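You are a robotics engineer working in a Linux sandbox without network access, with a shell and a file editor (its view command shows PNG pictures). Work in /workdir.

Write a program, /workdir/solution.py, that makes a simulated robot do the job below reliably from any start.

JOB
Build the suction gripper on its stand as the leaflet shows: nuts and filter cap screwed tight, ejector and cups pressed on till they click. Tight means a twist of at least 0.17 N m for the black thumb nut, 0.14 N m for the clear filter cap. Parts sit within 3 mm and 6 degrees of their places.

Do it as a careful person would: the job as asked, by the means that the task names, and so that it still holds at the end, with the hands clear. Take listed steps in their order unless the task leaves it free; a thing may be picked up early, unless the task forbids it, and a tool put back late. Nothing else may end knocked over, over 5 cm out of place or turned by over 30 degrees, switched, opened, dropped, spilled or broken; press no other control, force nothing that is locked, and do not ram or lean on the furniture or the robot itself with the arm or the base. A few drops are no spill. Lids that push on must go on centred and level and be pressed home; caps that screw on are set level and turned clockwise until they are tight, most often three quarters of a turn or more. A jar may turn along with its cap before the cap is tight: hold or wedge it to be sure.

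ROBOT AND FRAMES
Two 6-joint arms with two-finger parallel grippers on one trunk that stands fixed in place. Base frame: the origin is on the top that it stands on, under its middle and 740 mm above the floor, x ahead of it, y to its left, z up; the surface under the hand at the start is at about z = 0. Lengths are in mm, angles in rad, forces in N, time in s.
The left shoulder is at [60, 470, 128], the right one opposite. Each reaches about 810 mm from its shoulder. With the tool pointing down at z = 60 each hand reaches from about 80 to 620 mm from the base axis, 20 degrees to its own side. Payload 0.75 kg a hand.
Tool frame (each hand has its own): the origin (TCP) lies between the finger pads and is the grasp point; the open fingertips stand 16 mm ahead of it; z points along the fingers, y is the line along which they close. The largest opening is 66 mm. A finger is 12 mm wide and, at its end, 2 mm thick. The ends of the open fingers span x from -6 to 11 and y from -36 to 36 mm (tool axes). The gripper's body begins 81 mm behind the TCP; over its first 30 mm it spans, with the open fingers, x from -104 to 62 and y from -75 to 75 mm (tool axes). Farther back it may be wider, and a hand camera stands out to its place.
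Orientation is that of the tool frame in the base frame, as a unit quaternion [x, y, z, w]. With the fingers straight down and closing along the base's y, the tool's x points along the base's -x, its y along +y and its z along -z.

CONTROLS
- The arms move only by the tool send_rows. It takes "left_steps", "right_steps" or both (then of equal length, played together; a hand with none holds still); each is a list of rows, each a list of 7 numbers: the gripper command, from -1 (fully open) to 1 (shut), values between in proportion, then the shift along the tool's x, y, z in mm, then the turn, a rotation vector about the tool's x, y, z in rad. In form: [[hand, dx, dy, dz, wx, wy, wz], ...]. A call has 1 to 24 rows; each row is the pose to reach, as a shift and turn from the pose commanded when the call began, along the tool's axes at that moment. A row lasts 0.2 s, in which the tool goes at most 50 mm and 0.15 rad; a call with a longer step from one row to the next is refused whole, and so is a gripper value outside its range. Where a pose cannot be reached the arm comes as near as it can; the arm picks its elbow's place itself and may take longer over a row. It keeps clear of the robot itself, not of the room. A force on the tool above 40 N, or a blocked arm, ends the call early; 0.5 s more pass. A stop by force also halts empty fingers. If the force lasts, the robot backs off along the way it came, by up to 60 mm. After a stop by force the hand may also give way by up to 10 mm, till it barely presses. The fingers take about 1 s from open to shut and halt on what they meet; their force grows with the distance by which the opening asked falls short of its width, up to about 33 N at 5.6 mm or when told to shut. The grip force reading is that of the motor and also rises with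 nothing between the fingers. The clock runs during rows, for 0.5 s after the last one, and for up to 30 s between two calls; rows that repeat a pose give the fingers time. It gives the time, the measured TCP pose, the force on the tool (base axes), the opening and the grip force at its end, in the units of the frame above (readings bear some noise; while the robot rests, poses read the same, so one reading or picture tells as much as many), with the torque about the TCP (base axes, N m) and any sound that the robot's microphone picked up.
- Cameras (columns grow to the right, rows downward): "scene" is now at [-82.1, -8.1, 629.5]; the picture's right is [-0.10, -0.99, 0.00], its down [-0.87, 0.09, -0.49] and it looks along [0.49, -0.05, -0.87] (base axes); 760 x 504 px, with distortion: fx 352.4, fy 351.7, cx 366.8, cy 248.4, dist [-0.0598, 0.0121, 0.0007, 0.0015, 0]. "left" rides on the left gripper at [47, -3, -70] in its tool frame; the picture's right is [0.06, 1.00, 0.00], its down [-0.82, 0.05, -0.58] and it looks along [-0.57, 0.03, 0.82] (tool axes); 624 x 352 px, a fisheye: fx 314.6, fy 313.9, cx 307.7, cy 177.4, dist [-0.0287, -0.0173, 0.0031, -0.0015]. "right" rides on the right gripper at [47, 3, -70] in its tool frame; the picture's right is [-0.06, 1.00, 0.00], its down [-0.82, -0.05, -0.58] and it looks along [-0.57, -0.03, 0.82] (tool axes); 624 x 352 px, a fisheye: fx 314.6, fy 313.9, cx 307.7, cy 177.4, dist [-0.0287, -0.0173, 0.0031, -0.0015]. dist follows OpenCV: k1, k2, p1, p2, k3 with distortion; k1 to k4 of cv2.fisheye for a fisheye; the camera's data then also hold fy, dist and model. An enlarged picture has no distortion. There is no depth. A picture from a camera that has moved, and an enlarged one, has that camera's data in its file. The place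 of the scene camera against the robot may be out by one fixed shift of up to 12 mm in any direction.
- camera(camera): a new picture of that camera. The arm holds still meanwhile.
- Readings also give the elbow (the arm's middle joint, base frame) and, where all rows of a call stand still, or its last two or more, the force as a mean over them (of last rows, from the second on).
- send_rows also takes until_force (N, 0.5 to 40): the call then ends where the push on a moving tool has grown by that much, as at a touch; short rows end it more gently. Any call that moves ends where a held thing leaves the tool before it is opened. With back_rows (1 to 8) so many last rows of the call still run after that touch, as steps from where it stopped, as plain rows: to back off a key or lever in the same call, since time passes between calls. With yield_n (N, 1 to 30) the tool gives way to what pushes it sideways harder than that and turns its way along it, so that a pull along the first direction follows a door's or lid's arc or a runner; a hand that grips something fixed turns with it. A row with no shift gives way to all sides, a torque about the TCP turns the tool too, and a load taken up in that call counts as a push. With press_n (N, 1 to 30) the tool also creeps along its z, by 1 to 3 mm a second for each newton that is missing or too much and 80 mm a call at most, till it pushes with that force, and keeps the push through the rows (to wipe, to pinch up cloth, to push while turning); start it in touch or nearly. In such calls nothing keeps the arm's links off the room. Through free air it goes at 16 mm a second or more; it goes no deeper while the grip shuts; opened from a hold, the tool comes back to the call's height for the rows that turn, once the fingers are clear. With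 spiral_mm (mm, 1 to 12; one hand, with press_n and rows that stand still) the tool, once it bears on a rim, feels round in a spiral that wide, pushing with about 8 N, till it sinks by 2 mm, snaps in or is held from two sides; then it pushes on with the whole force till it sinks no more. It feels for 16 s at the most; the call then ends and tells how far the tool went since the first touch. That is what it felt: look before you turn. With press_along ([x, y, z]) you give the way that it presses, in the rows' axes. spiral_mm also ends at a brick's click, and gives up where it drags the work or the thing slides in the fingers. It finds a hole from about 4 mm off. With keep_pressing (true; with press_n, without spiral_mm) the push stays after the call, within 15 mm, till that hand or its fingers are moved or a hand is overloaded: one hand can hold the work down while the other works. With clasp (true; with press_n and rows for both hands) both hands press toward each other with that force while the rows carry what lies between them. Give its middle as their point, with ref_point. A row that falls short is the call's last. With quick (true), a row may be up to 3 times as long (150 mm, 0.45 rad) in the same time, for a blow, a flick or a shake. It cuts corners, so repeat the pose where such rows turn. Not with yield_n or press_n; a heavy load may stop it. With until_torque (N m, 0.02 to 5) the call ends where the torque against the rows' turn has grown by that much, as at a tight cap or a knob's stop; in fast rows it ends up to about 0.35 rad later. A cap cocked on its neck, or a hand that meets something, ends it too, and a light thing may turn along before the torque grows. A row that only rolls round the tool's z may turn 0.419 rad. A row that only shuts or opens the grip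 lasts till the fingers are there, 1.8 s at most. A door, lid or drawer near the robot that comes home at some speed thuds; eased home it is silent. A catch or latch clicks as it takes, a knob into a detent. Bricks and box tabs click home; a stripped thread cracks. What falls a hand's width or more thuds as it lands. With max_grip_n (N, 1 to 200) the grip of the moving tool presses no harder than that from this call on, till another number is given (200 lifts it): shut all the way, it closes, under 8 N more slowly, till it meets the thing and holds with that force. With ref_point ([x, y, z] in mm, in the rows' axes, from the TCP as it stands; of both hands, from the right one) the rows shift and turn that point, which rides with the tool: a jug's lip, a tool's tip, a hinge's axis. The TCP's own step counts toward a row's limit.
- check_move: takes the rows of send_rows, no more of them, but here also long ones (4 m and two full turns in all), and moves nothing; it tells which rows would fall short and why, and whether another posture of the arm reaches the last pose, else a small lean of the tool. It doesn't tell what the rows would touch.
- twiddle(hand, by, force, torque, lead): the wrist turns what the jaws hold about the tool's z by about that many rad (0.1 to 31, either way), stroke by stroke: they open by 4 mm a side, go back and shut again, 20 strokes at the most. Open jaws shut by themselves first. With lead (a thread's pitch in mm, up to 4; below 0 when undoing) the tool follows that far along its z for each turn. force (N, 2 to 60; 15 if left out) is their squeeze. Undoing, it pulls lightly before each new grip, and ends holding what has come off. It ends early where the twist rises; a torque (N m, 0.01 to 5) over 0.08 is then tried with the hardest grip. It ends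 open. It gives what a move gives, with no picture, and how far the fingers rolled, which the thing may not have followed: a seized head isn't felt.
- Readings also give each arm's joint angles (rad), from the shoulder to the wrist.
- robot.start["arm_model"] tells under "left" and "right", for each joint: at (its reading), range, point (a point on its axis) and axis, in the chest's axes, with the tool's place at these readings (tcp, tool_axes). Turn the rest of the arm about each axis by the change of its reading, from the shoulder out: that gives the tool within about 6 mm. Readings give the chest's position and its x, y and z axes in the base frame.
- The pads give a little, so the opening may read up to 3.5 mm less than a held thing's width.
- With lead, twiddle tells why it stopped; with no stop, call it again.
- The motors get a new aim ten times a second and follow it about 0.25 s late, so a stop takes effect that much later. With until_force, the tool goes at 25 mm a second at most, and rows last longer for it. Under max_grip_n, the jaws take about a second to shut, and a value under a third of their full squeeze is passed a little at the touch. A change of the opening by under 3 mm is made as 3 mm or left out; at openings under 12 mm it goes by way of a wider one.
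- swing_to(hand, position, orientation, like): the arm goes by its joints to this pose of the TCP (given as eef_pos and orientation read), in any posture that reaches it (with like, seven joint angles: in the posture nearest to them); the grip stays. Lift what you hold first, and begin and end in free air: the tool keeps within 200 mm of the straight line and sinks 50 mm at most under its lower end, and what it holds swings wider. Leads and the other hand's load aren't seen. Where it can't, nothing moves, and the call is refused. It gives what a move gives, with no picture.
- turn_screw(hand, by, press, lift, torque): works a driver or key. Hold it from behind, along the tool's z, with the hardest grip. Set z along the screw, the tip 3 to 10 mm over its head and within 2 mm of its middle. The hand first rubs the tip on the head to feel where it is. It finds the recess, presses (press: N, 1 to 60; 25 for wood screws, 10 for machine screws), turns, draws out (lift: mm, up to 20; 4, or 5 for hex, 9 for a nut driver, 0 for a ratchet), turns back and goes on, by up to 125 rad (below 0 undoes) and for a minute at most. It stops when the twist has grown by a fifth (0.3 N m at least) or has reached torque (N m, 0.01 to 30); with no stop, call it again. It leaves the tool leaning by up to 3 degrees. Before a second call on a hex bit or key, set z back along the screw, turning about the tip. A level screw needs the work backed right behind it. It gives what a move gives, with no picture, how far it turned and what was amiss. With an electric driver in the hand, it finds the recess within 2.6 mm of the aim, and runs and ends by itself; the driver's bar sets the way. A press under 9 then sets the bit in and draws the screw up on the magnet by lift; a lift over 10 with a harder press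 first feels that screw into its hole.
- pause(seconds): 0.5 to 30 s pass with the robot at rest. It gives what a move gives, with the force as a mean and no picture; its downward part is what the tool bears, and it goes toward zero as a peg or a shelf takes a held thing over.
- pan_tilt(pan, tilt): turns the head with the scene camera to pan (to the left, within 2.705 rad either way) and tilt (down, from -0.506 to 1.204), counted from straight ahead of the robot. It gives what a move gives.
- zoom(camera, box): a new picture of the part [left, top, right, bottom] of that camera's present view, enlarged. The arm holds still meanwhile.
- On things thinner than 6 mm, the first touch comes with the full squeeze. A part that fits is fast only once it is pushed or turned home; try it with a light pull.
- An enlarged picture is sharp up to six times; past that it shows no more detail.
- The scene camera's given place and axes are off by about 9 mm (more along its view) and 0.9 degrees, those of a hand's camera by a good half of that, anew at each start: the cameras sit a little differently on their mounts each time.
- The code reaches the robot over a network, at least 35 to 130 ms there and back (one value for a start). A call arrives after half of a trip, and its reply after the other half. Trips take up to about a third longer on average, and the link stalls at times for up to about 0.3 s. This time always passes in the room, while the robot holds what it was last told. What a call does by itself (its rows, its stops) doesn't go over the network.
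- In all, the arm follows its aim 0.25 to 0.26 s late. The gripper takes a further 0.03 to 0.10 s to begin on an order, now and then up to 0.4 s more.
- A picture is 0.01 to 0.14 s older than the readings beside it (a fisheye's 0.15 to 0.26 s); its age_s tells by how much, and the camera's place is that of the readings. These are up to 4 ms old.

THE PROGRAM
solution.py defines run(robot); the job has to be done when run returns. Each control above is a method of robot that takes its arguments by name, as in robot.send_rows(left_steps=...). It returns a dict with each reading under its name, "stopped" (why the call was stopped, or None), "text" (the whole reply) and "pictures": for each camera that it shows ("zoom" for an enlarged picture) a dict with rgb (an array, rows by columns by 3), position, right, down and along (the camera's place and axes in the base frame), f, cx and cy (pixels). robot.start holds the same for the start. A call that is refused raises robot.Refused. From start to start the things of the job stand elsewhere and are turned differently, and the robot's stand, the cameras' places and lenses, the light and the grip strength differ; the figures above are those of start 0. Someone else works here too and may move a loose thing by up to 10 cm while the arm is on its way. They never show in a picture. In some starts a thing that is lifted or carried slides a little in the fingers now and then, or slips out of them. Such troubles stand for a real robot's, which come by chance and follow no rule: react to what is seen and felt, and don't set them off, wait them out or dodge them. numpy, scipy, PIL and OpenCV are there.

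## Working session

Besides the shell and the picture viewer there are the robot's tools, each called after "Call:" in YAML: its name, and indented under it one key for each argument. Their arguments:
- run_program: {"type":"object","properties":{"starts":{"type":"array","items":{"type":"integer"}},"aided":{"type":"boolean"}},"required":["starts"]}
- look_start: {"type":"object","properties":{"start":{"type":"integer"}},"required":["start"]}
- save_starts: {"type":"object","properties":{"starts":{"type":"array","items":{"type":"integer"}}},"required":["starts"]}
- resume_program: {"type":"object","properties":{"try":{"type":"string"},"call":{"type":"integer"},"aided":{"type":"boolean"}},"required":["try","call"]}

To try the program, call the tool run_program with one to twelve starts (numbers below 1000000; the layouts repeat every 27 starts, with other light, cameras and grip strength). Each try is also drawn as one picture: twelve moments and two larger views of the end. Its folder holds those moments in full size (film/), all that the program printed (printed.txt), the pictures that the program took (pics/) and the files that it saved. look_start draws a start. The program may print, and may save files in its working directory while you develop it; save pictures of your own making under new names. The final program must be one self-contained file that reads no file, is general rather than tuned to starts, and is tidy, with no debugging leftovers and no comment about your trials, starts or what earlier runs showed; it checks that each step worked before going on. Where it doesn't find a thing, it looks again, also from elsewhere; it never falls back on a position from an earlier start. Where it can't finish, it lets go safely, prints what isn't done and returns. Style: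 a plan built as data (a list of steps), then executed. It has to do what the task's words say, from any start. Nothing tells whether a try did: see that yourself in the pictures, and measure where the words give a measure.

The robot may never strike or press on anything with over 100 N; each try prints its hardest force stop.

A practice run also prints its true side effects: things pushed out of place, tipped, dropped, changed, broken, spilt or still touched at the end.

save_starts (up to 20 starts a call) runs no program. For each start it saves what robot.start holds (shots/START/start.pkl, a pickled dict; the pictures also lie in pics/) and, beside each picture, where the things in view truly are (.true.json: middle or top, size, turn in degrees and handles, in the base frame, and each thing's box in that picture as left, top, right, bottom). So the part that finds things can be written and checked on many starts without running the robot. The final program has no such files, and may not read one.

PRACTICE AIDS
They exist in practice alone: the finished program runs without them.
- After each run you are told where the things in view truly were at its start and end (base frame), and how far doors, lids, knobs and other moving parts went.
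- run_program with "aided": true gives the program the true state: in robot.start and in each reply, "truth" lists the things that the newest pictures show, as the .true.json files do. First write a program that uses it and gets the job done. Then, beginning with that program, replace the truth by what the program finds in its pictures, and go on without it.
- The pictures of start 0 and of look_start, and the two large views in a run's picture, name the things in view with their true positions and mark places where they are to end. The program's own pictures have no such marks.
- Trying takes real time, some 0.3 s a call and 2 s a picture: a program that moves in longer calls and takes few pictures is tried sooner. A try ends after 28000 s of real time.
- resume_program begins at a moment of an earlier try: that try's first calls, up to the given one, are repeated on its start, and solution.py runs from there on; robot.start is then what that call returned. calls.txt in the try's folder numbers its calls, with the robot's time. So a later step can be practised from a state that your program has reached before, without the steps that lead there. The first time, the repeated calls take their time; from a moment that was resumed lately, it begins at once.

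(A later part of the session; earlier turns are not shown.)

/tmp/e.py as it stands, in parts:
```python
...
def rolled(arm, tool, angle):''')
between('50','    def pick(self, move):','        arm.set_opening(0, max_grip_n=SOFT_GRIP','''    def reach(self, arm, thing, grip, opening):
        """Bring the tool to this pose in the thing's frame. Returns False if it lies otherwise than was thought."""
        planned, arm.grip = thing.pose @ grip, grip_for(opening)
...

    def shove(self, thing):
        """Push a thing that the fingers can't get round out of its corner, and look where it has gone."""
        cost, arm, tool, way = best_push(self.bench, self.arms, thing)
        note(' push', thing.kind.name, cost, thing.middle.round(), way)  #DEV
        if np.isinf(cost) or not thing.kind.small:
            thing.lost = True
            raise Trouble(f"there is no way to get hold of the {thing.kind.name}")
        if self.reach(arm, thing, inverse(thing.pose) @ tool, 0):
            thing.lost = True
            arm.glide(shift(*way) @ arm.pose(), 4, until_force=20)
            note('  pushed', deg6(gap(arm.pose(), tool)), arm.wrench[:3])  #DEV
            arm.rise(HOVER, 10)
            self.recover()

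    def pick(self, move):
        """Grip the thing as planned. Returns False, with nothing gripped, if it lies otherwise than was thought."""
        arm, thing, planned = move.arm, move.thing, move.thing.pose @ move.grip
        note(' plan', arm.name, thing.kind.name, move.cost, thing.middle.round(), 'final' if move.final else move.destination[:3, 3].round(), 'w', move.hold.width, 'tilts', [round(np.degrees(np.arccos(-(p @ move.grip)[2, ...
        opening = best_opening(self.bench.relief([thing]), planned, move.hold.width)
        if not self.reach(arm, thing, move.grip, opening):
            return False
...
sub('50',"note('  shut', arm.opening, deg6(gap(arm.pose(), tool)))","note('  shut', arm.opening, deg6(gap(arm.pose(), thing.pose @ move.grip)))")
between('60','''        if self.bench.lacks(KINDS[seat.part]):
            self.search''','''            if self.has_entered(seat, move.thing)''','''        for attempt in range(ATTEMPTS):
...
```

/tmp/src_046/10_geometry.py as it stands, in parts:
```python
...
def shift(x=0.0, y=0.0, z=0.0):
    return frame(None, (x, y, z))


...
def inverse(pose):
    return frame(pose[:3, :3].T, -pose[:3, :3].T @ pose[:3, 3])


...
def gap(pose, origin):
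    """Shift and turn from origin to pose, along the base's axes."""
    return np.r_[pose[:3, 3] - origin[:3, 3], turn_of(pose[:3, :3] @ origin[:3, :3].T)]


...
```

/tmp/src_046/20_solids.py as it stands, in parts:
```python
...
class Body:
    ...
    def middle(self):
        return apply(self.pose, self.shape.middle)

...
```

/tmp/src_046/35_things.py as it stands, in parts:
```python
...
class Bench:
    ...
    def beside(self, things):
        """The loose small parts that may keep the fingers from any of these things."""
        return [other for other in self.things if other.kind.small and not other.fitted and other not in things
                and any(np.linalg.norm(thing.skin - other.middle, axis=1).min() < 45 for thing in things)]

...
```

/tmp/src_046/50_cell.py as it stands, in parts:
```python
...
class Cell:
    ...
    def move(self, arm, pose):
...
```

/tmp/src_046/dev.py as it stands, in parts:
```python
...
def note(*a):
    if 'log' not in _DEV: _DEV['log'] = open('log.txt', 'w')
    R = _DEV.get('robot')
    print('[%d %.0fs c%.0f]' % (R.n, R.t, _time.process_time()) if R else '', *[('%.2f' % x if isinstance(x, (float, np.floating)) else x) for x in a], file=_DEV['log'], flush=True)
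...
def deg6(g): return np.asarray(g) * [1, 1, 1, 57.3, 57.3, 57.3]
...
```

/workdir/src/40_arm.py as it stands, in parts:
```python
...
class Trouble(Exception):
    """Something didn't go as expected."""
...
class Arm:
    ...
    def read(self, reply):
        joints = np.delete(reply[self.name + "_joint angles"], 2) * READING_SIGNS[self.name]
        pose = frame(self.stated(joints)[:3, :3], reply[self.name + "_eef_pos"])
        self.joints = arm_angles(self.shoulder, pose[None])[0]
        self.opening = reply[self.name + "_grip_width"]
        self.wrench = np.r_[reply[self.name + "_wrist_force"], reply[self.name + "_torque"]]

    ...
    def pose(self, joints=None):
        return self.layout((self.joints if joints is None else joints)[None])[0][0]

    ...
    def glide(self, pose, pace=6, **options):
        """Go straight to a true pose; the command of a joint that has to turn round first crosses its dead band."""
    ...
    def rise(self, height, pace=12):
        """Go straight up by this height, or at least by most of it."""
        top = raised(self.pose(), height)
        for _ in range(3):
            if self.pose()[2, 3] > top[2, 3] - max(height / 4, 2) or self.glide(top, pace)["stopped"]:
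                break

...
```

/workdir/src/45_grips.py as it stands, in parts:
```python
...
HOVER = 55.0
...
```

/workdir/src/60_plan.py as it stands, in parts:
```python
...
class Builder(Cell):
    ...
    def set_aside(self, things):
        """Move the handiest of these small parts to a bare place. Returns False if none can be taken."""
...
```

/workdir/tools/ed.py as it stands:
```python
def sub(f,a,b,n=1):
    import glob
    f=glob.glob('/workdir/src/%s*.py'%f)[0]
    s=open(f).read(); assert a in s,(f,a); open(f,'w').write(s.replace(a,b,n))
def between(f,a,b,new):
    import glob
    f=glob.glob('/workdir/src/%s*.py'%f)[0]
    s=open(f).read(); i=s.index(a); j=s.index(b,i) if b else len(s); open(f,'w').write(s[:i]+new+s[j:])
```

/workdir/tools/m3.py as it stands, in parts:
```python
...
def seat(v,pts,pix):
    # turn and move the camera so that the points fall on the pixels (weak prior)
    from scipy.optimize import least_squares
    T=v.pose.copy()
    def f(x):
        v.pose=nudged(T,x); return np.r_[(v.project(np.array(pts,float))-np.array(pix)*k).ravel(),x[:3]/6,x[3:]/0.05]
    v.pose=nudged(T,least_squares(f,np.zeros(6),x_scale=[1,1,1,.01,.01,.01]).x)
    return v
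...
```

```bash
cd /workdir; cat src/35_things.py
```

```text
# ---------------------------------------------------------------- kinds of things, and finding them

ROUND = 24
FAINT_SCORE, POOR_SCORE, FAIR_SCORE, GOOD_SCORE = 0.25, 0.34, 0.45, 0.58
BACKBOARD = 130


class Kind:
    """A kind of thing: its shape, the patch of paint that gives it away, and the ways in which it may lie.

    These are its usual rests on a level top, its odd ones, and its leans against something else.
    """

    def __init__(self, name, shape, paint, patch, mark, count=1, rests=(np.eye(3),), odd=(), leans=(), folds=1, lift=0):
        self.name, self.shape, self.count, self.folds, self.lift = name, shape, count, folds, lift
        self.paint, self.patch, self.mark = paint, np.array(patch), np.array(mark, float)
        self.small, self.soft = shape.radius < 50, shape is CUP
        self.rests, self.odd, self.leans = ([self.resting(turn) for turn in turns] for turns in (rests, odd, leans))
        self.leaning = (5, 5, 6, *[min(350 / shape.radius, 12)] * 3)

    def resting(self, turn):
        """The pose with this turn that has its lowest point at z = 0 and its middle over the origin."""
        middle = turn @ self.shape.middle
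        return frame(turn, (-middle[0], -middle[1], -(self.shape.skin @ turn[2]).min()))

    def steady(self, pose):
        """Whether a level top alone would hold it so."""
        return any(abs(tilt_of(pose) - tilt_of(rest)) < 4 * DEGREE for rest in self.rests + self.odd)

    def turned(self, rest, step):
        """The rest in all the headings that can be told apart."""
        folds = self.folds if abs(rest[2, 2]) > 0.99 else 1
        return [frame(rot_z(yaw * DEGREE)) @ rest for yaw in np.arange(0, 360 / folds, step)]

    def like(self, pose, other):
        """Of the poses that look the same as this one, the nearest to the other."""
        turn = pose[:3, :3].T @ other[:3, :3]
        spin, step = np.arctan2(turn[1, 0] - turn[0, 1], turn[0, 0] + turn[1, 1]), 2 * np.pi / self.folds
        return pose @ frame(rot_z(spin if self.folds == ROUND else round(spin / step) * step))

    def squared(self, pose):
        """A pose that looks the same; a round thing's y axis is made level."""
        side = np.cross(UP, pose[:3, 2]) if abs(pose[2, 2]) < 0.995 else np.array([0.0, 1.0, 0.0])
        return self.like(pose, frame(swing(pose[:3, 1], unit(side)) @ pose[:3, :3])) if self.folds == ROUND else pose


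def tipped(*degrees):
    return [rot_x(angle * DEGREE) for angle in degrees]


def toppled(*degrees):
    return [rot_y(angle * DEGREE) for angle in degrees]


KINDS = {kind.name: kind for kind in (
    Kind("leaflet", LEAFLET, "grey", (420, 40), (0, 20, 0)),
    Kind("manifold", MANIFOLD, "blue", (242, 62), (0, 0, 12), leans=tipped(0)),
    Kind("stand", STAND, "grey", (215, 94), (0, 0, 7)),
    Kind("wide tray", WIDE_TRAY, "pink", (192, 98), (0, 0, 10)),
    Kind("long tray", LONG_TRAY, "pink", (242, 66), (0, 0, 8)),
    Kind("keeper", KEEPER, "light", (148, 52), (0, 0, 8), leans=tipped(0), folds=2, lift=12),
    Kind("ejector", EJECTOR, "yellow", (14, 14), (0, 9.7, 47), 1, toppled(90, -90, 0), tipped(90, -90),
         tipped(25, -25) + toppled(28, -28, 65, -65, 115, -115)),
    Kind("cup", CUP, "red", (20, 20), (0, 0, 15), 4, tipped(0, 88, 180), (), tipped(60, 120), ROUND),
    Kind("plunger", PLUNGER, "yellow", (14, 14), (0, 0, 15), 4, tipped(0), tipped(96),
         tipped(30, 55, 78, 114, 135), ROUND),
    Kind("cap", CAP, "grey", (32, 32), (0, 0, 20), 1, tipped(0), tipped(92, 180), (), ROUND),
    Kind("nut", NUT, "dark", (20, 20), (0, 0, 10), 2, tipped(0, 90, 180), (), tipped(45), ROUND),
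    Kind("filter", FILTER, "light", (14, 14), (0, 0, 17), 1, tipped(0), tipped(90), (), ROUND))}


class Thing(Body):
    def __init__(self, kind, pose):
        super().__init__(kind.shape, pose)
        self.kind, self.origin, self.score, self.fitted, self.lost = kind, pose, 0.0, False, False


class Relief:
    """The height of what stands on the bench, cell by cell."""

    CELL, CORNER, SIZE = 2.0, np.array([-260.0, -760.0]), (540, 760)

    def __init__(self, bodies):
        heights = np.zeros(self.SIZE, np.float32)
        for body in bodies:
            skin = body.skin
            np.maximum.at(heights, self.cells(skin), skin[:, 2].astype(np.float32))
        self.widened = {0: cv2.morphologyEx(heights, cv2.MORPH_CLOSE, np.ones((3, 3), np.uint8))}

    def cells(self, points):
        cells = ((points[..., :2] - self.CORNER) / self.CELL + 0.5).astype(int)
        return tuple(np.clip(cells[..., k], 0, size - 1) for k, size in enumerate(self.SIZE))

    def grown(self, margin):
        """The greatest height within the margin of each cell; a margin below 0 gives the least."""
        if margin not in self.widened:
            size = 2 * round(abs(margin) / self.CELL) + 1
            disc = cv2.getStructuringElement(cv2.MORPH_ELLIPSE if size < 30 else cv2.MORPH_RECT, (size, size))
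            self.widened[margin] = (cv2.dilate if margin > 0 else cv2.erode)(self.widened[0], disc)
        return self.widened[margin]

    def at(self, points, margin=0):
        return self.grown(margin)[self.cells(points)]


def level_grid(middle, reach, cell):
    marks = np.arange(-reach, reach + cell / 2, cell)
    return np.stack(np.meshgrid(marks + middle[0], marks + middle[1], middle[2:], indexing="ij"), -1)[:, :, 0]


def patches(view, kind, middle, reach):
    """Where the picture shows a patch of the kind's paint and size: points and headings, the clearest first."""
    cell = 2.0 if kind.small else 4.0
    grid = level_grid((*middle[:2], kind.mark[2] + kind.lift), reach, cell)
    pixels = view.project(grid)
    paint = view.sample(view.paint(kind.paint), pixels) * view.holds(pixels)
    inner, outer = (tuple(((kind.patch[::-1] + rim) / cell / 2).astype(int) * 2 + 1) for rim in (-2, 6 * cell))
    share, size, found = np.prod(inner) / np.prod(outer), len(grid), []
    for yaw in (0,) if kind.small else range(0, 180, 3):
        turning = cv2.getRotationMatrix2D(((size - 1) / 2,) * 2, -yaw, 1)
        turned = cv2.warpAffine(paint, turning, (size, size))
        inside = cv2.blur(turned, inner)
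        contrast = inside - 0.85 * (cv2.blur(turned, outer) - share * inside) / (1 - share)
        peaks = (contrast > 0.22) & (contrast >= cv2.dilate(contrast, np.ones((9, 9))))
        for row, column in np.argwhere(peaks):
            point = grid[size // 2, size // 2] + rot_z(yaw * DEGREE) @ (grid[row, column] - grid[size // 2, size // 2])
            found.append((contrast[row, column], point, yaw * DEGREE))
    return [(point, yaw) for _, point, yaw in sorted(found, key=lambda entry: -entry[0])]


class Bench:
    """Everything known about the bench and what stands on it."""

    def __init__(self):
        self.fixtures = [Body(ARM_BASE, shift(*shoulder[:2])) for shoulder in SHOULDERS.values()]
        self.fixtures.append(Body(MAST, np.eye(4)))
        self.things, self.low, self.high = [], Relief.CORNER, np.array([800.0, 750.0])
        self.mistakes, self.leads = [], []

    def bodies(self, without=()):
        return [body for body in self.fixtures + self.things if body not in without]

    def named(self, name):
        return [thing for thing in self.things if thing.kind.name == name]

    def loose(self, name):
        return [thing for thing in self.named(name) if not thing.fitted]

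    def beside(self, things):
        """The loose small parts that may keep the fingers from any of these things."""
        return [other for other in self.things if other.kind.small and not other.fitted and other not in things
                and any(np.linalg.norm(thing.skin - other.middle, axis=1).min() < 45 for thing in things)]

    def landmarks(self):
        return [thing for thing in self.things if not thing.kind.small and thing.kind.name != "leaflet"]

    def relief(self, without=()):
        """The relief of all that is known and of the room that the arms keep clear, with a wall and a backboard."""
        relief = Relief(self.bodies(without) + [Body(ARM_GUARD, base.pose) for base in self.fixtures[:2]])
        far, right = relief.cells(np.array([self.high[0], self.low[1]]))
        relief.widened[0][far:], relief.widened[0][:, :right] = BACKBOARD, 2000
        return relief

    def trace(self, view):
        """Take the edges of the bench top from a picture of all of it."""
        grid = level_grid((300, 0, 0), 760, 4)
        pixels = view.project(grid)
        green = (view.sample(view.paint("bench"), pixels) > 0.6) & view.holds(pixels)
        green = cv2.morphologyEx(green.astype(np.uint8), cv2.MORPH_OPEN, np.ones((7, 7), np.uint8))
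        _, labels, sizes, _ = cv2.connectedComponentsWithStats(cv2.dilate(green, np.ones((25, 25), np.uint8)))
        top = grid[(green > 0) & (labels == 1 + sizes[1:, cv2.CC_STAT_AREA].argmax())][:, :2]
        self.low, self.high = top.min(0), top.max(0)

    def inset(self, points):
        """How far points lie inside the bench's edges."""
        return np.minimum(points[..., :2] - self.low, self.high - points[..., :2]).min(-1)

    def candidates(self, view, kind, known, middle=(280, 0), reach=680, rare=False):
        """Things of this kind that the picture may show among the known bodies, each with its score."""
        slabs = [body for body in known if isinstance(body, Thing) and not body.kind.small]
        ground = Relief(slabs)
        tops = {round(body.pose[2, 3] + solid.corners[:, 2].max()) for body in slabs
                for solid in body.shape.solids if isinstance(solid, Prism)}
        levels = sorted(top for top in tops | {0} if top < 70) if kind.small or rare else [kind.lift]
        screens = [body for body in (*known, *view.covers) if body not in slabs or body.kind.name == "leaflet"]
        found, tried, wanted = [], [], kind.count - sum(body in known for body in self.named(kind.name))
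        for point, yaw in patches(view, kind, middle, reach):
            if len(tried) > (24 if kind.small else 8) or sum(thing.score > GOOD_SCORE for thing in found) >= wanted:
                break
            if (self.inset(point) < (3 if kind.small else 50)
                    or any(norm(point - other) < 0.6 * kind.patch[1] for other in tried)
                    or any(view.behind(point[None], body, 40 * kind.small)[0] for body in screens)):
                continue
            tried.append(point)
            near = [body for body in known if norm(body.middle - point) < body.shape.radius + kind.shape.radius + 90]
            guesses = []
            for rest, level in itertools.product(kind.odd + kind.leans if rare else kind.rests, levels):
                mark = view.on_level(view.project(point), level + apply(rest, kind.mark)[2])
                if (kind.small or rare) and not ground.at(mark, -14) - 2 < level < ground.at(mark, 14) + 2:
                    continue
                turns = (kind.turned(rest, 300 / kind.shape.radius) if kind.small
                         else [frame(rot_z(yaw + flip)) for flip in (0, np.pi)])
                poses = [shift(*(mark - apply(turn, kind.mark))) @ turn for turn in turns]
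                guesses.append(self.best_guess(view, kind, poses, near))
                guesses[-1].score -= self.misfit(guesses[-1], ground) / 2
            guesses = [self.polished(view, guess, near, ground, rare)
                       for guess in sorted(guesses, key=lambda guess: -guess.score)[:4]
                       if guess.score > 0.27 - 0.05 * rare]
            if guesses:
                found.append(max(guesses, key=lambda guess: guess.score))
                screens += [found[-1]] * (found[-1].score > GOOD_SCORE)
        return found

    def polished(self, view, thing, near, ground, rare):
        """The guess, fitted to the picture and scored anew."""
        kind = thing.kind
        leaning = rare and not (kind.small and kind.steady(thing.pose))
        lift, lean = (kind.shape.radius / 14, 8) if leaning else (0.05, 0.05)
        if rare and kind.small:
            locate(view, [thing], thing, tied(thing, (2, 2, lift / 2, lean / 2, lean / 2, 5)), near)
        fit([view], [thing], {thing: tied(thing, (4, 4, lift, lean, lean, 10))}, near, (7, 4, 2))
        thing.score = score(view, thing, near) - 0.02 * rare - 0.05 * leaning - self.misfit(thing, ground)
        return thing

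    @staticmethod
    def best_guess(view, kind, poses, near):
        scale, step = view.scale(poses[0][:3, 3]), 2.0 if kind.small else 3.0
        moves, best = shifts(8 * step, step), Thing(kind, poses[0])
        for pose in poses:
            scores = agreement(view, [Body(kind.shape, pose)], moves, 0.6 * step * scale, near)
            if scores.max() > best.score:
                best.pose, best.score = moves[scores.argmax()] @ pose, scores.max()
        return best

    @staticmethod
    def misfit(thing, ground):
        """A penalty for sinking into what is known, or for floating beside it."""
        skin = thing.skin
        sunk = (ground.at(skin, -2) - skin[:, 2]).max()
        afloat = skin[:, 2].min() - ground.at(thing.middle, 4) if thing.kind.small else 0
        return float(np.clip(max(sunk, afloat) - 2.5, 0, 6) * 0.04)

    def lacks(self, kind):
        return len(self.named(kind.name)) < kind.count

    def mistrust(self, thing):
        """Note that a closer look, or the fingers, didn't find this thing as it was thought to be."""
        self.mistakes.append(Thing(thing.kind, thing.pose))

    def credit(self, thing):
        """The thing's score, less something for each time that its like was seen at this place by mistake."""
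        return thing.score - 0.08 * sum(other.kind is thing.kind and norm(other.middle - thing.middle) < 12
                                        for other in self.mistakes)

    def add_best(self, view, candidates, hinted):
        """Take in the best candidates that overlap nothing, up to each kind's count; faint ones are kept as leads."""
        for thing in sorted(candidates + hinted, key=self.credit, reverse=True):
            peers = [other for other in self.things if other.kind.small == thing.kind.small
                     and not (thing in hinted and other.fitted and other.kind is not thing.kind)]
            taken = any(overlap(view, thing, other) or other.fitted and overlap(view, other, thing) for other in peers)
            if self.credit(thing) > FAINT_SCORE and self.lacks(thing.kind) and not taken:
                (self.things if self.credit(thing) > FAIR_SCORE else self.leads).append(thing)

    def borne_out(self, view, hints):
        """Things that the picture may show right where these guesses are, each with its score."""
        known, found = self.bodies(), []
        for hint in hints:
            if self.lacks(hint.kind) and view.share_seen(hint, known) > 0.3:
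                thing = Thing(hint.kind, hint.pose)
                thing.score = pursue(view, thing, [(1.5, 1.5, 3, 1, 1, 1), hint.kind.leaning], np.eye(3), known, 0.8)
                found += [thing] * (norm(gap(thing.pose, hint.pose)[:2]) < 7)
        return found

    def find(self, view, kinds, hints=(), **region):
        """Take in the missing things of these kinds that the picture shows; large ones first, unlikely ones last."""
        groups = [[kind] for kind in kinds if not kind.small] + [[kind for kind in kinds if kind.small]]
        hinted = self.borne_out(view, hints)
        for group, rare in itertools.product(groups, (False, True)):
            found = [thing for kind in group if self.lacks(kind)
                     for thing in self.candidates(view, kind, self.bodies(), rare=rare, **region)]
            self.add_best(view, found, [thing for thing in hinted
                                        if thing.kind in group and (self.credit(thing) < GOOD_SCORE) == rare])

    def update(self, view, hints):
        """Drop the loose things that are gone from their places, and find them again."""
        self.things, self.leads = [thing for thing in self.things if not thing.lost], []
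        known = self.bodies()
        self.things = [thing for thing in self.things
                       if thing.fitted or score(view, thing, known) > GOOD_SCORE or view.share_seen(thing, known) < 0.4]
        self.find(view, KINDS.values(), hints)


def overlap(view, thing, other):
    """Whether the picture shows the thing's mark, or most of it, in the same place as the other."""
    shared = view.behind(apply(thing.pose, np.vstack([thing.kind.mark, thing.shape.dots])), other, 80)
    return shared[0] or shared.mean() > 0.5
```

```bash
cd /workdir; cat src/40_arm.py; cat src/00_head.py; grep -n ARM_GUARD src/*
```

```text
# ---------------------------------------------------------------- arms

UPPER_ARM, UPPER_ARM_BEND = np.hypot(59.55, 300), np.arctan2(59.55, 300)
FOREARM, WRIST_TO_TCP = 300.0, 199.75
WIDEST, FINGERTIPS = 66.0, 16.0
SHOULDERS = {"left": np.array([60.0, 470.0, 128.0]), "right": np.array([60.0, -470.0, 128.0])}
READING_SIGNS = {"left": np.array([-1, 1, 1, -1, 1, -1]), "right": np.ones(6)}
JOINTS_LOW = np.array([-2.9, -1.6, 0.3, -2.2, 0.25, -2.9])
JOINTS_HIGH = np.array([2.9, 1.12, 2.8, 2.2, 2.08, 2.9])
LAG_LOW = np.array([-10, -32, -26, -10, -12, -13]) / 1000
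LAG_HIGH = np.array([10, 14, 14, 10, 12, 13]) / 1000
SLACK = np.array([19, 44, 38, 17, 16, 18]) / 1000
DEAD_BAND = np.array([10, 24, 17, 7, 6, 7]) / 1000
JOINT_STIFFNESS = np.array([88, 245, 235, 57, 78, 10])
FINGERS_DOWN = np.diag([-1.0, 1.0, -1.0])
WIDE, CLOSE = 0.096, 0.212
STEP, LIGHT_PUSH, FIRM_PUSH = 4.5, 5.0, 11.0
SOFT_GRIP, FULL_GRIP = 10, 200


def arm_layout(shoulder, joints):
    """Tool poses, elbows and wrists for rows of joint angles."""
    waist, upper, lower = joints[:, :1], joints[:, 1:2] + UPPER_ARM_BEND, joints[:, 1:2] + joints[:, 2:3]
    outward = np.c_[np.cos(waist), np.sin(waist), 0 * waist]
    elbows = shoulder + UPPER_ARM * (np.sin(upper) * outward + np.cos(upper) * UP)
    wrists = elbows + FOREARM * (np.sin(lower) * outward + np.cos(lower) * UP)
    turns = Rotation.from_euler("ZY", np.c_[waist, lower - np.pi / 2]) * Rotation.from_euler("XYX", joints[:, 3:])
    poses = np.tile(np.eye(4), (len(joints), 1, 1))
    poses[:, :3, :3] = turns.as_matrix() @ rot_y(np.pi / 2)
    poses[:, :3, 3] = wrists + WRIST_TO_TCP * poses[:, :3, 2]
    return poses, elbows, wrists


def arm_angles(shoulder, poses):
    """Joint angles, elbow up, for rows of tool poses; a pose out of reach gives a straight elbow."""
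    x, y, z = (poses[:, :3, 3] - WRIST_TO_TCP * poses[:, :3, 2] - shoulder).T
    span, lean, waist = np.sqrt(x * x + y * y + z * z), np.arctan2(np.hypot(x, y), z), np.arctan2(y, x)
    upper, lower = (np.arccos(np.clip((a * a + span * span - b * b) / (2 * a * span), -1, 1))
                    for a, b in ((UPPER_ARM, FOREARM), (FOREARM, UPPER_ARM)))
    forearm = Rotation.from_euler("ZY", np.c_[waist, lean + lower - np.pi / 2]).as_matrix()
    m = forearm.transpose(0, 2, 1) @ poses[:, :3, :3] @ rot_y(-np.pi / 2)
    return np.c_[waist, lean - upper - UPPER_ARM_BEND, upper + lower + UPPER_ARM_BEND,
                 np.arctan2(m[:, 1, 0], -m[:, 2, 0]), np.arccos(np.clip(m[:, 0, 0], -1, 1)),
                 np.arctan2(m[:, 0, 1], m[:, 0, 2])]


def in_range(joints):
    return ((joints > JOINTS_LOW) & (joints < JOINTS_HIGH)).all(-1)


def grip_for(width):
    return float(np.clip(1 - 2 * width / WIDEST, -1, 1))


class Trouble(Exception):
    """Something didn't go as expected."""


class NoWay(Trouble):
    """The arm can't get there without touching something."""


class Arm:
    """One arm: its readings, its commanded joints, and what the cameras have taught about its errors."""

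    def __init__(self, robot, name):
        self.robot, self.name, self.shoulder = robot, name, SHOULDERS[name]
        self.read(robot.start)
        self.aim, self.grip, self.back, self.bearing = self.joints, -1.0, SLACK, SLACK
        self.stated_mount = inverse(self.stated(self.joints)) @ camera_pose(robot.start["pictures"][name])
        self.mount, self.balance = self.stated_mount, np.ones(3)
        self.errors = np.zeros(14)
        self.doubt = np.diag(np.array([0.035, 0.015, 0.015, 0.06, 0.06, 0.06, 0.003, 0.003,
                                       1.0, 1.0, 1.0, 0.008, 0.008, 0.008]) ** 2)
        self.fix, self.taught_at = np.eye(4), np.zeros(6)
        self.part, self.hold, self.taken_at, self.clicked = None, None, 0.0, False
        self.sketch, self.sketched_at = None, 0.0

    @property
    def laden(self):
        return self.part is not None and not self.part.kind.small

    def read(self, reply):
        joints = np.delete(reply[self.name + "_joint angles"], 2) * READING_SIGNS[self.name]
        pose = frame(self.stated(joints)[:3, :3], reply[self.name + "_eef_pos"])
        self.joints = arm_angles(self.shoulder, pose[None])[0]
        self.opening = reply[self.name + "_grip_width"]
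        self.wrench = np.r_[reply[self.name + "_wrist_force"], reply[self.name + "_torque"]]

    def stated(self, joints):
        """The tool pose as the robot states it."""
        return arm_layout(self.shoulder, joints[None])[0][0]

    @staticmethod
    def bending(joints, errors):
        """True minus read joint angles: fixed offsets, and a sag that grows with the reach."""
        reach = np.sin(joints[:, 1:2] + UPPER_ARM_BEND) + np.sin(joints[:, 1:2] + joints[:, 2:3]) - 1.4
        return errors[:6] + reach * np.r_[0, errors[6:8], 0, 0, 0]

    def layout(self, joints, errors=None):
        """True tool poses, elbows and wrists for rows of read joint angles."""
        errors = self.errors if errors is None else errors
        poses, elbows, wrists = arm_layout(self.shoulder, joints + self.bending(joints, errors))
        return self.fix @ poses @ nudged(np.eye(4), errors[8:]), elbows, wrists

    def pose(self, joints=None):
        return self.layout((self.joints if joints is None else joints)[None])[0][0]

    def solve(self, poses):
        """The joint readings at which the tool truly stands at these poses."""
        flanges = inverse(self.fix) @ np.reshape(poses, (-1, 4, 4)) @ inverse(nudged(np.eye(4), self.errors[8:]))
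        joints = arm_angles(self.shoulder, flanges)
        return (joints - self.bending(joints, self.errors)).reshape(np.shape(poses)[:-2] + (6,))

    def camera_doubt(self):
        """How the camera's pose depends on the errors, and its covariance along its own axes."""
        nudges = self.errors + 1e-5 * np.eye(len(self.errors))
        camera = self.pose() @ self.mount
        slopes = np.array([offset(self.layout(self.joints[None], e)[0][0] @ self.mount, camera) for e in nudges]).T
        slopes /= 1e-5
        play = 4.0 if self.laden else 1.0
        return slopes, slopes @ self.doubt @ slopes.T + np.linalg.inv(stiffness([1.0] * 3 + [0.25] * 3)) * play

    def learn(self, camera, information):
        """Take in where a picture has shown the camera to be."""
        slopes, spread = self.camera_doubt()
        gain = self.doubt @ slopes.T @ np.linalg.inv(spread)
        if not self.laden and np.abs(self.joints - self.taught_at).max() > 0.2:
            self.taught_at = self.joints
            self.errors = self.errors + gain @ offset(camera, self.pose() @ self.mount)
            self.doubt = self.doubt - gain @ (spread - np.linalg.inv(information)) @ gain.T
        self.fix = camera @ inverse(self.pose() @ self.mount)

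    def call(self, control, **arguments):
        reply = getattr(self.robot, control)(**arguments)
        self.read(reply)
        self.clicked |= any(sound in reply.get("heard", "") for sound in ("click", "snap"))
        if reply["stopped"]:
            self.aim = self.joints
        gone = "left the tool" in (reply["stopped"] or "") or self.opening < 0.6 * self.taken_at
        if self.part and gone and not self.clicked:
            part, self.part = self.part, None
            part.lost = True
            raise Trouble(f"the {part.kind.name} slipped out of the fingers")
        return reply

    def follow(self, path, **options):
        """Command these joint angles row by row. Returns the last reply."""
        rows = []
        for before, after in zip([self.aim, *path], path):
            step = offset(self.stated(after), self.stated(before))
            rows += list(np.linspace(before, after, int(max(norm(step[:3]) / 46, norm(step[3:]) / 0.145)) + 2)[1:])
        for first in range(0, len(rows), 24):
            stretch, origin = np.array(rows[first:first + 24]), self.stated(self.aim)
            steps = [[self.grip, *offset(pose, origin).tolist()] for pose in arm_layout(self.shoulder, stretch)[0]]
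            reply = self.call("send_rows", **{self.name + "_steps": steps}, **options)
            if reply["stopped"]:
                return reply
            self.aim = stretch[-1]
        self.aim = self.joints + np.clip(self.aim - self.joints, LAG_LOW, LAG_HIGH)
        return reply

    def sweep(self, corners, pace):
        """Rows along straight stretches in joint space that ease in and out; pace is in mm a row."""
        corners = np.array([self.aim, *corners])
        fine = np.vstack([np.linspace(a, b, 40, endpoint=False) for a, b in zip(corners, corners[1:])] + [corners[-1]])
        poses = arm_layout(self.shoulder, fine)[0]
        turns = Rotation.from_matrix(poses[1:, :3, :3] @ poses[:-1, :3, :3].transpose(0, 2, 1)).magnitude()
        lengths = np.max([np.linalg.norm(np.diff(poses[:, :3, 3], axis=0), axis=1) / pace, turns / 0.14], 0)
        way = np.r_[0, np.cumsum(lengths + 1e-9)]
        count = int(way[-1]) + 2
        steps = np.minimum(np.minimum(np.arange(count) + 1, np.arange(count, 0, -1)) / 2, 1)
        marks = np.cumsum(steps) / steps.sum() * way[-1]
        return list(np.array([np.interp(marks, way, column) for column in fine.T]).T)

    def line(self, start, end):
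        """Joint angles along a straight line between two true poses."""
        move = gap(end, start)
        shares = np.linspace(0, 1, int(norm(move[:3]) / 15) + 2)[1:]
        return self.solve([frame(rot(move[3:] * s) @ start[:3, :3], start[:3, 3] + move[:3] * s) for s in shares])

    def come_down(self, corners, pace):
        """Sweep along these joint angles, and end with every joint bearing against its friction as self.back says."""
        rows, self.bearing = self.sweep([*corners[:-1], corners[-1] + self.back], pace), self.back
        return self.follow([*rows, *(corners[-1] + self.back * share for share in (0.8, 0.55, 0.3, 0.1, 0))])

    def bear_for(self, pose):
        """Let each joint bear the way that it turns when the tool sinks on this pose."""
        rise = self.solve(raised(pose, 12)) - self.solve(pose)
        ways = np.where(np.abs(rise) > 0.003, np.sign(rise), [1, -1, -1, 1, 1, 1])
        self.back = ways * np.maximum(np.abs(rise), SLACK)

    def settle(self, pose, within=0.9):
        """Come down again and again on a true pose, correcting the command, till the tool stands there."""
        for gain in (1.0, 0.7, 0.5):
            if norm(gap(self.pose(), pose) * [1, 1, 0.25, 30, 30, 15]) < within:
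                break
            self.come_down([self.aim + gain * (self.solve(pose) - self.joints)], 15)
            note('   settle', deg6(gap(self.pose(), pose)))  #DEV

    def glide(self, pose, pace=6, **options):
        """Go straight to a true pose; the command of a joint that has to turn round first crosses its dead band."""
        path = self.line(self.pose(), pose)
        ways = path[-1] - self.joints
        turning = (ways * self.bearing > 0) & (np.abs(ways) > 0.006)
        lag = self.aim - self.joints + turning * np.sign(ways) * DEAD_BAND
        self.bearing = np.where(turning, -self.bearing, self.bearing)
        rows = self.sweep([self.joints + lag, *(path + lag)], pace)
        return self.follow([*rows, rows[-1]], **options)

    def slopes(self):
        """How the tool shifts and turns with each joint."""
        return np.array([gap(self.pose(self.joints + 1e-5 * row), self.pose()) / 1e-5 for row in np.eye(6)])

    def lead(self, wrench):
        """How far the joints' commands have to lead for the tool to press with this force and torque."""
        return self.slopes() @ (wrench / [1000, 1000, 1000, 1, 1, 1]) / JOINT_STIFFNESS

    def lower(self, way):
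        """Go straight down by about this way, step by step, till the tool is held up; then take the load off."""
        top, lag, stalls = self.pose(), self.aim - self.joints, 0
        for asked in np.arange(1, way / STEP + 6) * STEP:
            before, aim = self.pose()[2, 3], self.solve(raised(top, -asked)) + lag
            stopped = self.follow([(self.aim + aim) / 2, aim, aim])["stopped"]
            note('   lower', asked, deg6(gap(self.pose(), top)), self.wrench[:3])  #DEV
            stalls = stalls + 1 if before - self.pose()[2, 3] < STEP / 3 else 0
            held_up = stopped or stalls > 2 or self.wrench[2] > (LIGHT_PUSH if stalls else FIRM_PUSH)
            if held_up or top[2, 3] - self.pose()[2, 3] > way + STEP:
                break
        self.follow([self.joints + lag] * 2)

    def rise(self, height, pace=12):
        """Go straight up by this height, or at least by most of it."""
        top = raised(self.pose(), height)
        for _ in range(3):
            if self.pose()[2, 3] > top[2, 3] - max(height / 4, 2) or self.glide(top, pace)["stopped"]:
                break

    def feel_round(self):
        """Bear down lightly and lead the tool round in a spiral, by the wrist alone. Returns whether it sank."""
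        height, lag = self.pose()[2, 3], self.aim - self.joints
        centre = self.aim + self.lead(np.r_[-LIGHT_PUSH * UP, 0, 0, 0])
        sway, turns = np.linalg.pinv(self.slopes()[3:, [0, 1, 5]])[:2], np.linspace(0, 2, 21)
        for radius in (1, 3, 5):
            spiral = (radius + turns)[:, None] * np.c_[np.cos(2 * np.pi * turns), np.sin(2 * np.pi * turns)]
            self.follow([centre, *(centre + np.pad(spiral @ sway, ((0, 0), (3, 0)))), centre, centre])
            note('   circle', self.part.kind.name, radius, self.pose()[2, 3] - height, self.wrench[:3])  #DEV
            if self.pose()[2, 3] < height - 2:
                self.follow([self.joints + lag] * 2)
                return True
        return False

    def press(self, force):
        """Lead the command of each joint on, till the tool bears straight down with this force and no other."""
        pose = self.pose()  #DEV
        lead = self.lead(self.wrench - np.r_[force * UP, 0, 0, 0])
        self.follow([self.aim + share * lead for share in (0.3, 0.6, 0.8, 1, 1, 1, 1)])
        note('   press', force, self.wrench[:3], deg6(gap(self.pose(), pose)), self.opening, 'SNAP' * self.clicked)  #DEV

    def roll(self, angle, pace=0.4, rest=0, **options):
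        """Turn the last joint alone, by so many rad a row, and stand still for so many rows."""
        marks = [*np.linspace(0, angle, int(abs(angle) / pace) + 2)[1:], *[angle] * rest]
        self.aim = self.aim + np.eye(6)[5] * angle
        steps = [[self.grip, 0, 0, 0, 0, 0, float(mark)] for mark in marks]
        return self.call("send_rows", **{self.name + "_steps": steps}, **options)

    def screw(self, last, torque):
        """Turn the last joint on to this angle; where it stalls, turn on bit by bit till it bears this torque.

        Returns the torque that it bore in the end.
        """
        reply, twists = self.roll(last - self.aim[5], 0.3, until_torque=0.1), [0.0] * 3
        while reply["stopped"] and len(twists) < 20 and np.mean(twists[-3:]) < torque and self.aim[5] < JOINTS_HIGH[5]:
            self.roll(0.05, rest=3)
            twists.append(self.wrench[5])
        note('  stroke', self.joints[5], self.opening, np.array(twists[3:]) * 100)  #DEV
        return float(np.mean(twists[-3:]))

    def unscrew(self, first, last):
        """Turn what is between the open fingers back by one stroke."""
        opening = self.opening
        self.roll(last - self.aim[5])
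        self.set_opening(0)
        self.roll(first - self.aim[5], 0.3)
        self.set_opening(opening)

    def set_opening(self, width, **options):
        self.grip = grip_for(width)
        return self.follow([self.aim] * 2, **options)

    def take(self, thing, point, across):
        """Note that the pads have closed on this point of the thing, and have squared it to them."""
        hold = inverse(self.pose()) @ thing.pose
        point, squaring = apply(hold, point), frame(swing(hold[:3, :3] @ across, [0, 1, 0]))
        self.hold = shift(point[0], 0, point[2]) @ squaring @ shift(*-point) @ hold
        self.part, self.taken_at, self.sketch, self.clicked = thing, self.opening, None, False
        thing.origin = thing.pose

    def look(self, trim):
        """An enlarged picture from the hand's camera, with this share cut off at either side."""
        height, width = self.robot.start["pictures"][self.name]["rgb"].shape[:2]
        box = [round(trim * width), 0, round((1 - trim) * width), height]
        picture = self.robot.zoom(camera=self.name, box=box)["pictures"]["zoom"]
        view = View(picture, self.pose() @ self.mount, self.balance)
        view.riders = [Body(hand_shape(round(self.opening)), inverse(self.mount))]
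        if self.part:
            self.part.pose = self.pose() @ self.hold
        return view

    def calibrate(self):
        """Find the camera's colour cast, and its place on the hand from where it sees the open fingers."""
        self.balance = np.ones(3)
        self.balance = self.look(WIDE).white_balance()
        view = self.look(WIDE)
        view.pose, view.riders = self.stated_mount, []
        fingers = Body(hand_shape(round(self.opening)), np.eye(4))
        result, _ = locate(view, [fingers], view, stiffness((5.5, 5.5, 5.5, 0.5, 0.5, 0.5)))
        note('mount', self.name, result, deg6(gap(view.pose, self.stated_mount)), self.balance)  #DEV
        if result > GOOD_SCORE:
            self.mount = view.pose
        return result > GOOD_SCORE
"""Builds the suction gripper on its stand, as its leaflet shows.

The head camera surveys the bench and the hand cameras correct the arms' readings. Each part is found by fitting
its drawing to the pictures, stood up if it lies, measured in the fingers, lined up by sight and then pushed or
screwed home. PLAN, at the end, lists the steps; each is checked before the next one begins.
"""
import collections
import contextlib
import functools
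import itertools

import cv2
import numpy as np
from scipy.linalg import block_diag
from scipy.spatial import ConvexHull
from scipy.spatial.transform import Rotation

DEGREE = np.pi / 180
src/25_drawings.py:55:ARM_GUARD = Shape(Lathe([(116, 0), (116, 70)]), spacing=3)
src/35_things.py:159:        relief = Relief(self.bodies(without) + [Body(ARM_GUARD, base.pose) for base in self.fixtures[:2]])
```

```bash
cd /workdir; cp -r src /tmp/src_050; python3 - <<'EOF'
s=open('/tmp/e.py').read()
a=s.index("    def shove(self, thing):"); b=s.index("    def pick(self, move):\n        \"\"\"Grip")
s=s[:a]+'''    def shove(self, thing):
        """Push a thing that the fingers can't get round out of its corner, if there is a way; it is lost then."""
        cost, arm, tool, way = best_push(self.bench, self.arms, thing)
        note(' push', thing.kind.name, cost, thing.middle.round(), way)  #DEV
        if np.isfinite(cost) and self.reach(arm, thing, inverse(thing.pose) @ tool, 0):
            arm.glide(shift(*way) @ arm.pose(), 4, until_force=20)
            note('  pushed', deg6(gap(arm.pose(), tool)), arm.wrench[:3])  #DEV
            arm.rise(HOVER, 10)
        thing.lost = True

'''+s[b:]
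a=s.index("between('60',")
s=s[:a]+'''sub('60',"""            if np.isinf(move.cost) and self.set_aside(self.bench.beside(things)) or not self.pick(move):
                continue
""","""            if np.isinf(move.cost) and not self.set_aside(self.bench.beside(things)):
                self.shove(things[0])
                raise Trouble(f"there was no way to get hold of the {seat.part}")
            if np.isinf(move.cost) or not self.pick(move):
                continue
""")
'''
open('/tmp/e.py','w').write(s)
EOF
cat tools/ed.py; python3 /tmp/e.py; diff -r /tmp/src_050 src; cat tools/scene.py; cat /tmp/mc5.py
```

```text
def sub(f,a,b,n=1):
    import glob
    f=glob.glob('/workdir/src/%s*.py'%f)[0]
    s=open(f).read(); assert a in s,(f,a); open(f,'w').write(s.replace(a,b,n))
def between(f,a,b,new):
    import glob
    f=glob.glob('/workdir/src/%s*.py'%f)[0]
    s=open(f).read(); i=s.index(a); j=s.index(b,i) if b else len(s); open(f,'w').write(s[:i]+new+s[j:])
diff -r /tmp/src_050/45_grips.py src/45_grips.py
165a166,188
> def best_push(bench, arms, thing):
>     """The cheapest level push with shut fingers that leaves the thing fit to be gripped: cost, arm, tool and way."""
>     crowded, relief, skin = bench.relief(), bench.relief([thing]), thing.skin
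>     turns = [rot_z(yaw * DEGREE) @ rot_y(lean * DEGREE) @ FINGERS_DOWN
>              for yaw in range(0, 360, 30) for lean in (-40, -20, 0, 20, 40)]
>     shut, pushes = {"widths": np.zeros(len(turns)), "plays": [(0, 0)]}, [(np.inf, None, None, None)]
>     for yaw, length in itertools.product(range(0, 360, 15), (45, 85)):
>         ahead = rot_z(yaw * DEGREE)[:, 0]
>         path, end = np.linspace(skin, skin + length * ahead, 12), shift(*(length - 10) * ahead) @ thing.pose
>         if (relief.at(path, -2) > path[..., 2] + 3).any() or bench.inset(end[:3, 3]) < 40:
>             continue
>         tip = np.r_[thing.middle[:2], skin[:, 2].min() + 4] + ahead * (((skin - thing.middle) @ ahead).min() - 16)
>         tools = np.array([frame(turn, tip - turn @ (PAD_X, 0, FINGERTIPS)) for turn in turns])
>         costs = tool_costs(crowded, arms, tools, **shut) + POOR_SIGHT_COST * (tools[:, :3, 0] @ ahead < -0.4)
>         for way in np.linspace(0, length, 5)[1:]:
>             costs += tool_costs(relief, arms, shift(*way * ahead) @ tools, **shut) / 4
>         if np.isfinite(costs).any():
>             side, best = np.unravel_index(costs.argmin(), costs.shape)
>             cost = costs.min() + min(grip_costs(relief, arms, thing.kind, end).min(), COLLISION)
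>             pushes.append((cost, arms[side], tools[best], length * ahead))
>     return min(pushes, key=lambda push: push[0])
> 
> 
diff -r /tmp/src_050/50_cell.py src/50_cell.py
185,194c185,187
<     def pick(self, move):
<         """Grip the thing as planned. Returns False, with nothing gripped, if it lies otherwise than was thought."""
<         arm, thing = move.arm, move.thing
<         note(' plan', arm.name, thing.kind.name, move.cost, thing.middle.round(), 'final' if move.final else move.destination[:3, 3].round(), 'w', move.hold.width, 'tilts', [round(np.degrees(np.arccos(-(p @ move.grip)[2, 2].clip(-1, 1)))) for p in (thing.pose, move.destination)])  #DEV
<         if np.isinf(move.cost):
<             thing.lost = True
<             raise Trouble(f"there is no way to get hold of the {thing.kind.name}")
<         planned = thing.pose @ move.grip
<         opening = best_opening(self.bench.relief([thing]), planned, move.hold.width)
<         arm.grip = grip_for(opening)
---
>     def reach(self, arm, thing, grip, opening):
>         """Bring the tool to this pose in the thing's frame. Returns False if it lies otherwise than was thought."""
>         planned, arm.grip = thing.pose @ grip, grip_for(opening)
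206c199
<             tool = thing.pose @ move.grip
---
>             tool = thing.pose @ grip
213a207,225
>         return True
> 
>     def shove(self, thing):
>         """Push a thing that the fingers can't get round out of its corner, if there is a way; it is lost then."""
>         cost, arm, tool, way = best_push(self.bench, self.arms, thing)
>         note(' push', thing.kind.name, cost, thing.middle.round(), way)  #DEV
>         if np.isfinite(cost) and self.reach(arm, thing, inverse(thing.pose) @ tool, 0):
>             arm.glide(shift(*way) @ arm.pose(), 4, until_force=20)
>             note('  pushed', deg6(gap(arm.pose(), tool)), arm.wrench[:3])  #DEV
>             arm.rise(HOVER, 10)
>         thing.lost = True
> 
>     def pick(self, move):
>         """Grip the thing as planned. Returns False, with nothing gripped, if it lies otherwise than was thought."""
>         arm, thing, planned = move.arm, move.thing, move.thing.pose @ move.grip
>         note(' plan', arm.name, thing.kind.name, move.cost, thing.middle.round(), 'final' if move.final else move.destination[:3, 3].round(), 'w', move.hold.width, 'tilts', [round(np.degrees(np.arccos(-(p @ move.grip)[2, 2].clip(-1, 1)))) for p in (thing.pose, move.destination)])  #DEV
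>         opening = best_opening(self.bench.relief([thing]), planned, move.hold.width)
>         if not self.reach(arm, thing, move.grip, opening):
>             return False
215c227
<         note('  shut', arm.opening, deg6(gap(arm.pose(), tool)))  #DEV
---
>         note('  shut', arm.opening, deg6(gap(arm.pose(), thing.pose @ move.grip)))  #DEV
diff -r /tmp/src_050/60_plan.py src/60_plan.py
90c90,93
<             if np.isinf(move.cost) and self.set_aside(self.bench.beside(things)) or not self.pick(move):
---
>             if np.isinf(move.cost) and not self.set_aside(self.bench.beside(things)):
>                 self.shove(things[0])
>                 raise Trouble(f"there was no way to get hold of the {seat.part}")
>             if np.isinf(move.cost) or not self.pick(move):
# rebuilds (builder, arm, view) with the present code from a run's looks.pkl
import sys, os, pickle, glob, cv2, numpy as np, types
sys.path.insert(0,'/workdir/tools')
from rec import load_run
def code():
    m=types.ModuleType('sol'); sys.modules['sol']=m
    for f in sorted(glob.glob('/workdir/src/[0-9][0-9]_*.py'))+['/workdir/src/dev.py']:
        m._RESUME=None; exec(compile(open(f).read(),f,'exec'),m.__dict__)
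    os.makedirs('/tmp/rp',exist_ok=True); os.chdir('/tmp/rp')
    m.show0=m.show; m.show=lambda *a:None; m.LOG=[]; m.note=lambda *a:m.LOG.append(' '.join(('%.2f'%x if isinstance(x,(float,np.floating)) else str(x)) for x in a))
    return m
def pickles(path):
    f=open(path,'rb'); L=[]
    while True:
        try: L.append(pickle.load(f))
        except Exception: return L
class Run:
    def __init__(s,m,run):
        s.m=m; s.start,calls=load_run(run,False); s.calls={c[0]:c for c in calls}
        s.looks={l['call']:l for l in pickles(f'/workdir/runs/{run}/looks.pkl')}
    def at(s,n):
        m=s.m; st=s.looks[n]; b=m.Builder.__new__(m.Builder); B=b.bench=m.Bench(); b.head=st['head']; b.failures=[]; b.seated={}; b.begun=set()
        B.low,B.high=st['low'],st['high']; B.fixtures+=[m.Body(m.KEEPER_REST,p) for p in st['rests']]
        for name,p,fitted,sc in st['things']:
            t=m.Thing(m.KINDS[name],p); t.fitted,t.score=fitted,sc; B.things.append(t)
        b.arms=[]
        for d in st['arms']:
            a=m.Arm.__new__(m.Arm); a.__dict__.update(d); a.part=None; b.arms.append(a)
            if isinstance(d.get('sketch'),dict): a.sketch=m.Sketch.__new__(m.Sketch); a.sketch.__dict__.update(d['sketch'])
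        arm=[a for a in b.arms if a.name==st['arm']][0]
        if st['held'] is not None: arm.part=B.things[st['held']]
        reply=s.calls[n][3]; p=dict(reply['pictures']['zoom']); p['rgb']=cv2.imread(p['file'])[:,:,::-1]
        view=m.View(p,arm.pose()@arm.mount,arm.balance); view.riders=[m.Body(m.hand_shape(round(arm.opening)),m.inverse(arm.mount))]
        m._DEV['robot']=types.SimpleNamespace(n=n,t=0,truth=reply.get('truth'))
        return b,arm,view
    def head(s,n):
        """the head view whose last tile is call n, with the state of the last look before it"""
        m=s.m; b,arm,_=s.at(max(k for k in s.looks if k<n)); pics=[]
        for k in range(n-8,n+1):
            p=dict(s.calls[k][3]['pictures']['zoom']); p['rgb']=cv2.imread(p['file'])[:,:,::-1]; pics.append(p)
        m._DEV['robot'].truth=s.calls[n][3].get('truth')
        return b,m.View(m.stitched(pics),*b.head)
# parts close beside the trays: which share can be taken?   mc4.py KIND "code" N runs...
import sys,re,time,collections; sys.path.insert(0,'/workdir/tools')
from scene import *
m=code(); name=sys.argv[1]; exec(sys.argv[2]); N=int(sys.argv[3]); rng=np.random.default_rng(1); res=[]; used=collections.Counter()
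STEP={'plunger':6,'nut':9,'filter':12,'cap':13,'ejector':15,'cup':19}; step=STEP[name]
for run in sys.argv[4:]:
    R=Run(m,run); S=pickles(f'/workdir/runs/{run}/states.pkl')
    st=[s for s in S if s['step']==step]
    n=max(k for k in R.looks if k<=st[0]['call']); b,arm,view=R.at(n); B=b.bench; arm.part=None
    for a in b.arms: a.fix=np.eye(4)
    kind=m.KINDS[name]; man=B.named('manifold')[0]
    t=[t for t in B.loose(name) if m.norm(t.middle[:2]-man.middle[:2])>60 or t.middle[2]<45][-1]
    B.things=[x for x in B.things if x is t or x.fitted or not x.kind.small]
    rel=B.relief([t]); bare=m.Relief(B.bodies([t])); trays=B.named('wide tray')+B.named('long tray'); near=m.Relief(trays)
    for k in range(N):
        while True:
            p=trays[rng.integers(len(trays))].middle[:2]+rng.uniform(-1,1,2)*[90,150]
            rests=kind.rests+kind.odd
            lying=[r for r in rests if abs(r[2,2])<0.2]; up=[r for r in rests if abs(r[2,2])>0.99]
            rests=up if rng.uniform()<0.3 else lying
            t.pose=m.shift(*p)@m.frame(m.rot_z(rng.uniform(0,6.3)))@rests[rng.integers(len(rests))]
            if bare.at(t.skin).max()<1 and near.at(t.skin,2).max()>5: break
        t.pose=m.shift(*rng.normal(0,1.3,2))@t.pose
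        grips,holds=m.grips_of(kind); t.pose=kind.squared(t.pose)
        picks=m.grip_costs(rel,b.arms,kind,t.pose)+np.array([h.cost for h in holds])[:,None]
        gapmm=min(g for g in (0,2,4) if g==4 or near.at(t.skin,g).max()>5)
        res.append((picks.min(),gapmm,abs(t.pose[2,2])>0.9))
        if np.isfinite(picks.min()): used[holds[np.unravel_index(picks.argmin(),picks.shape)[1]][:2]]+=1
res=np.array(res); print(name,'inf %.2f'%np.isinf(res[:,0]).mean(),'by gap',[(g,round(np.isinf(res[res[:,1]==g,0]).mean(),2)) for g in (0,2,4)],'upright %.2f'%np.isinf(res[res[:,2]>0,0]).mean(),len(res),dict(used))
```

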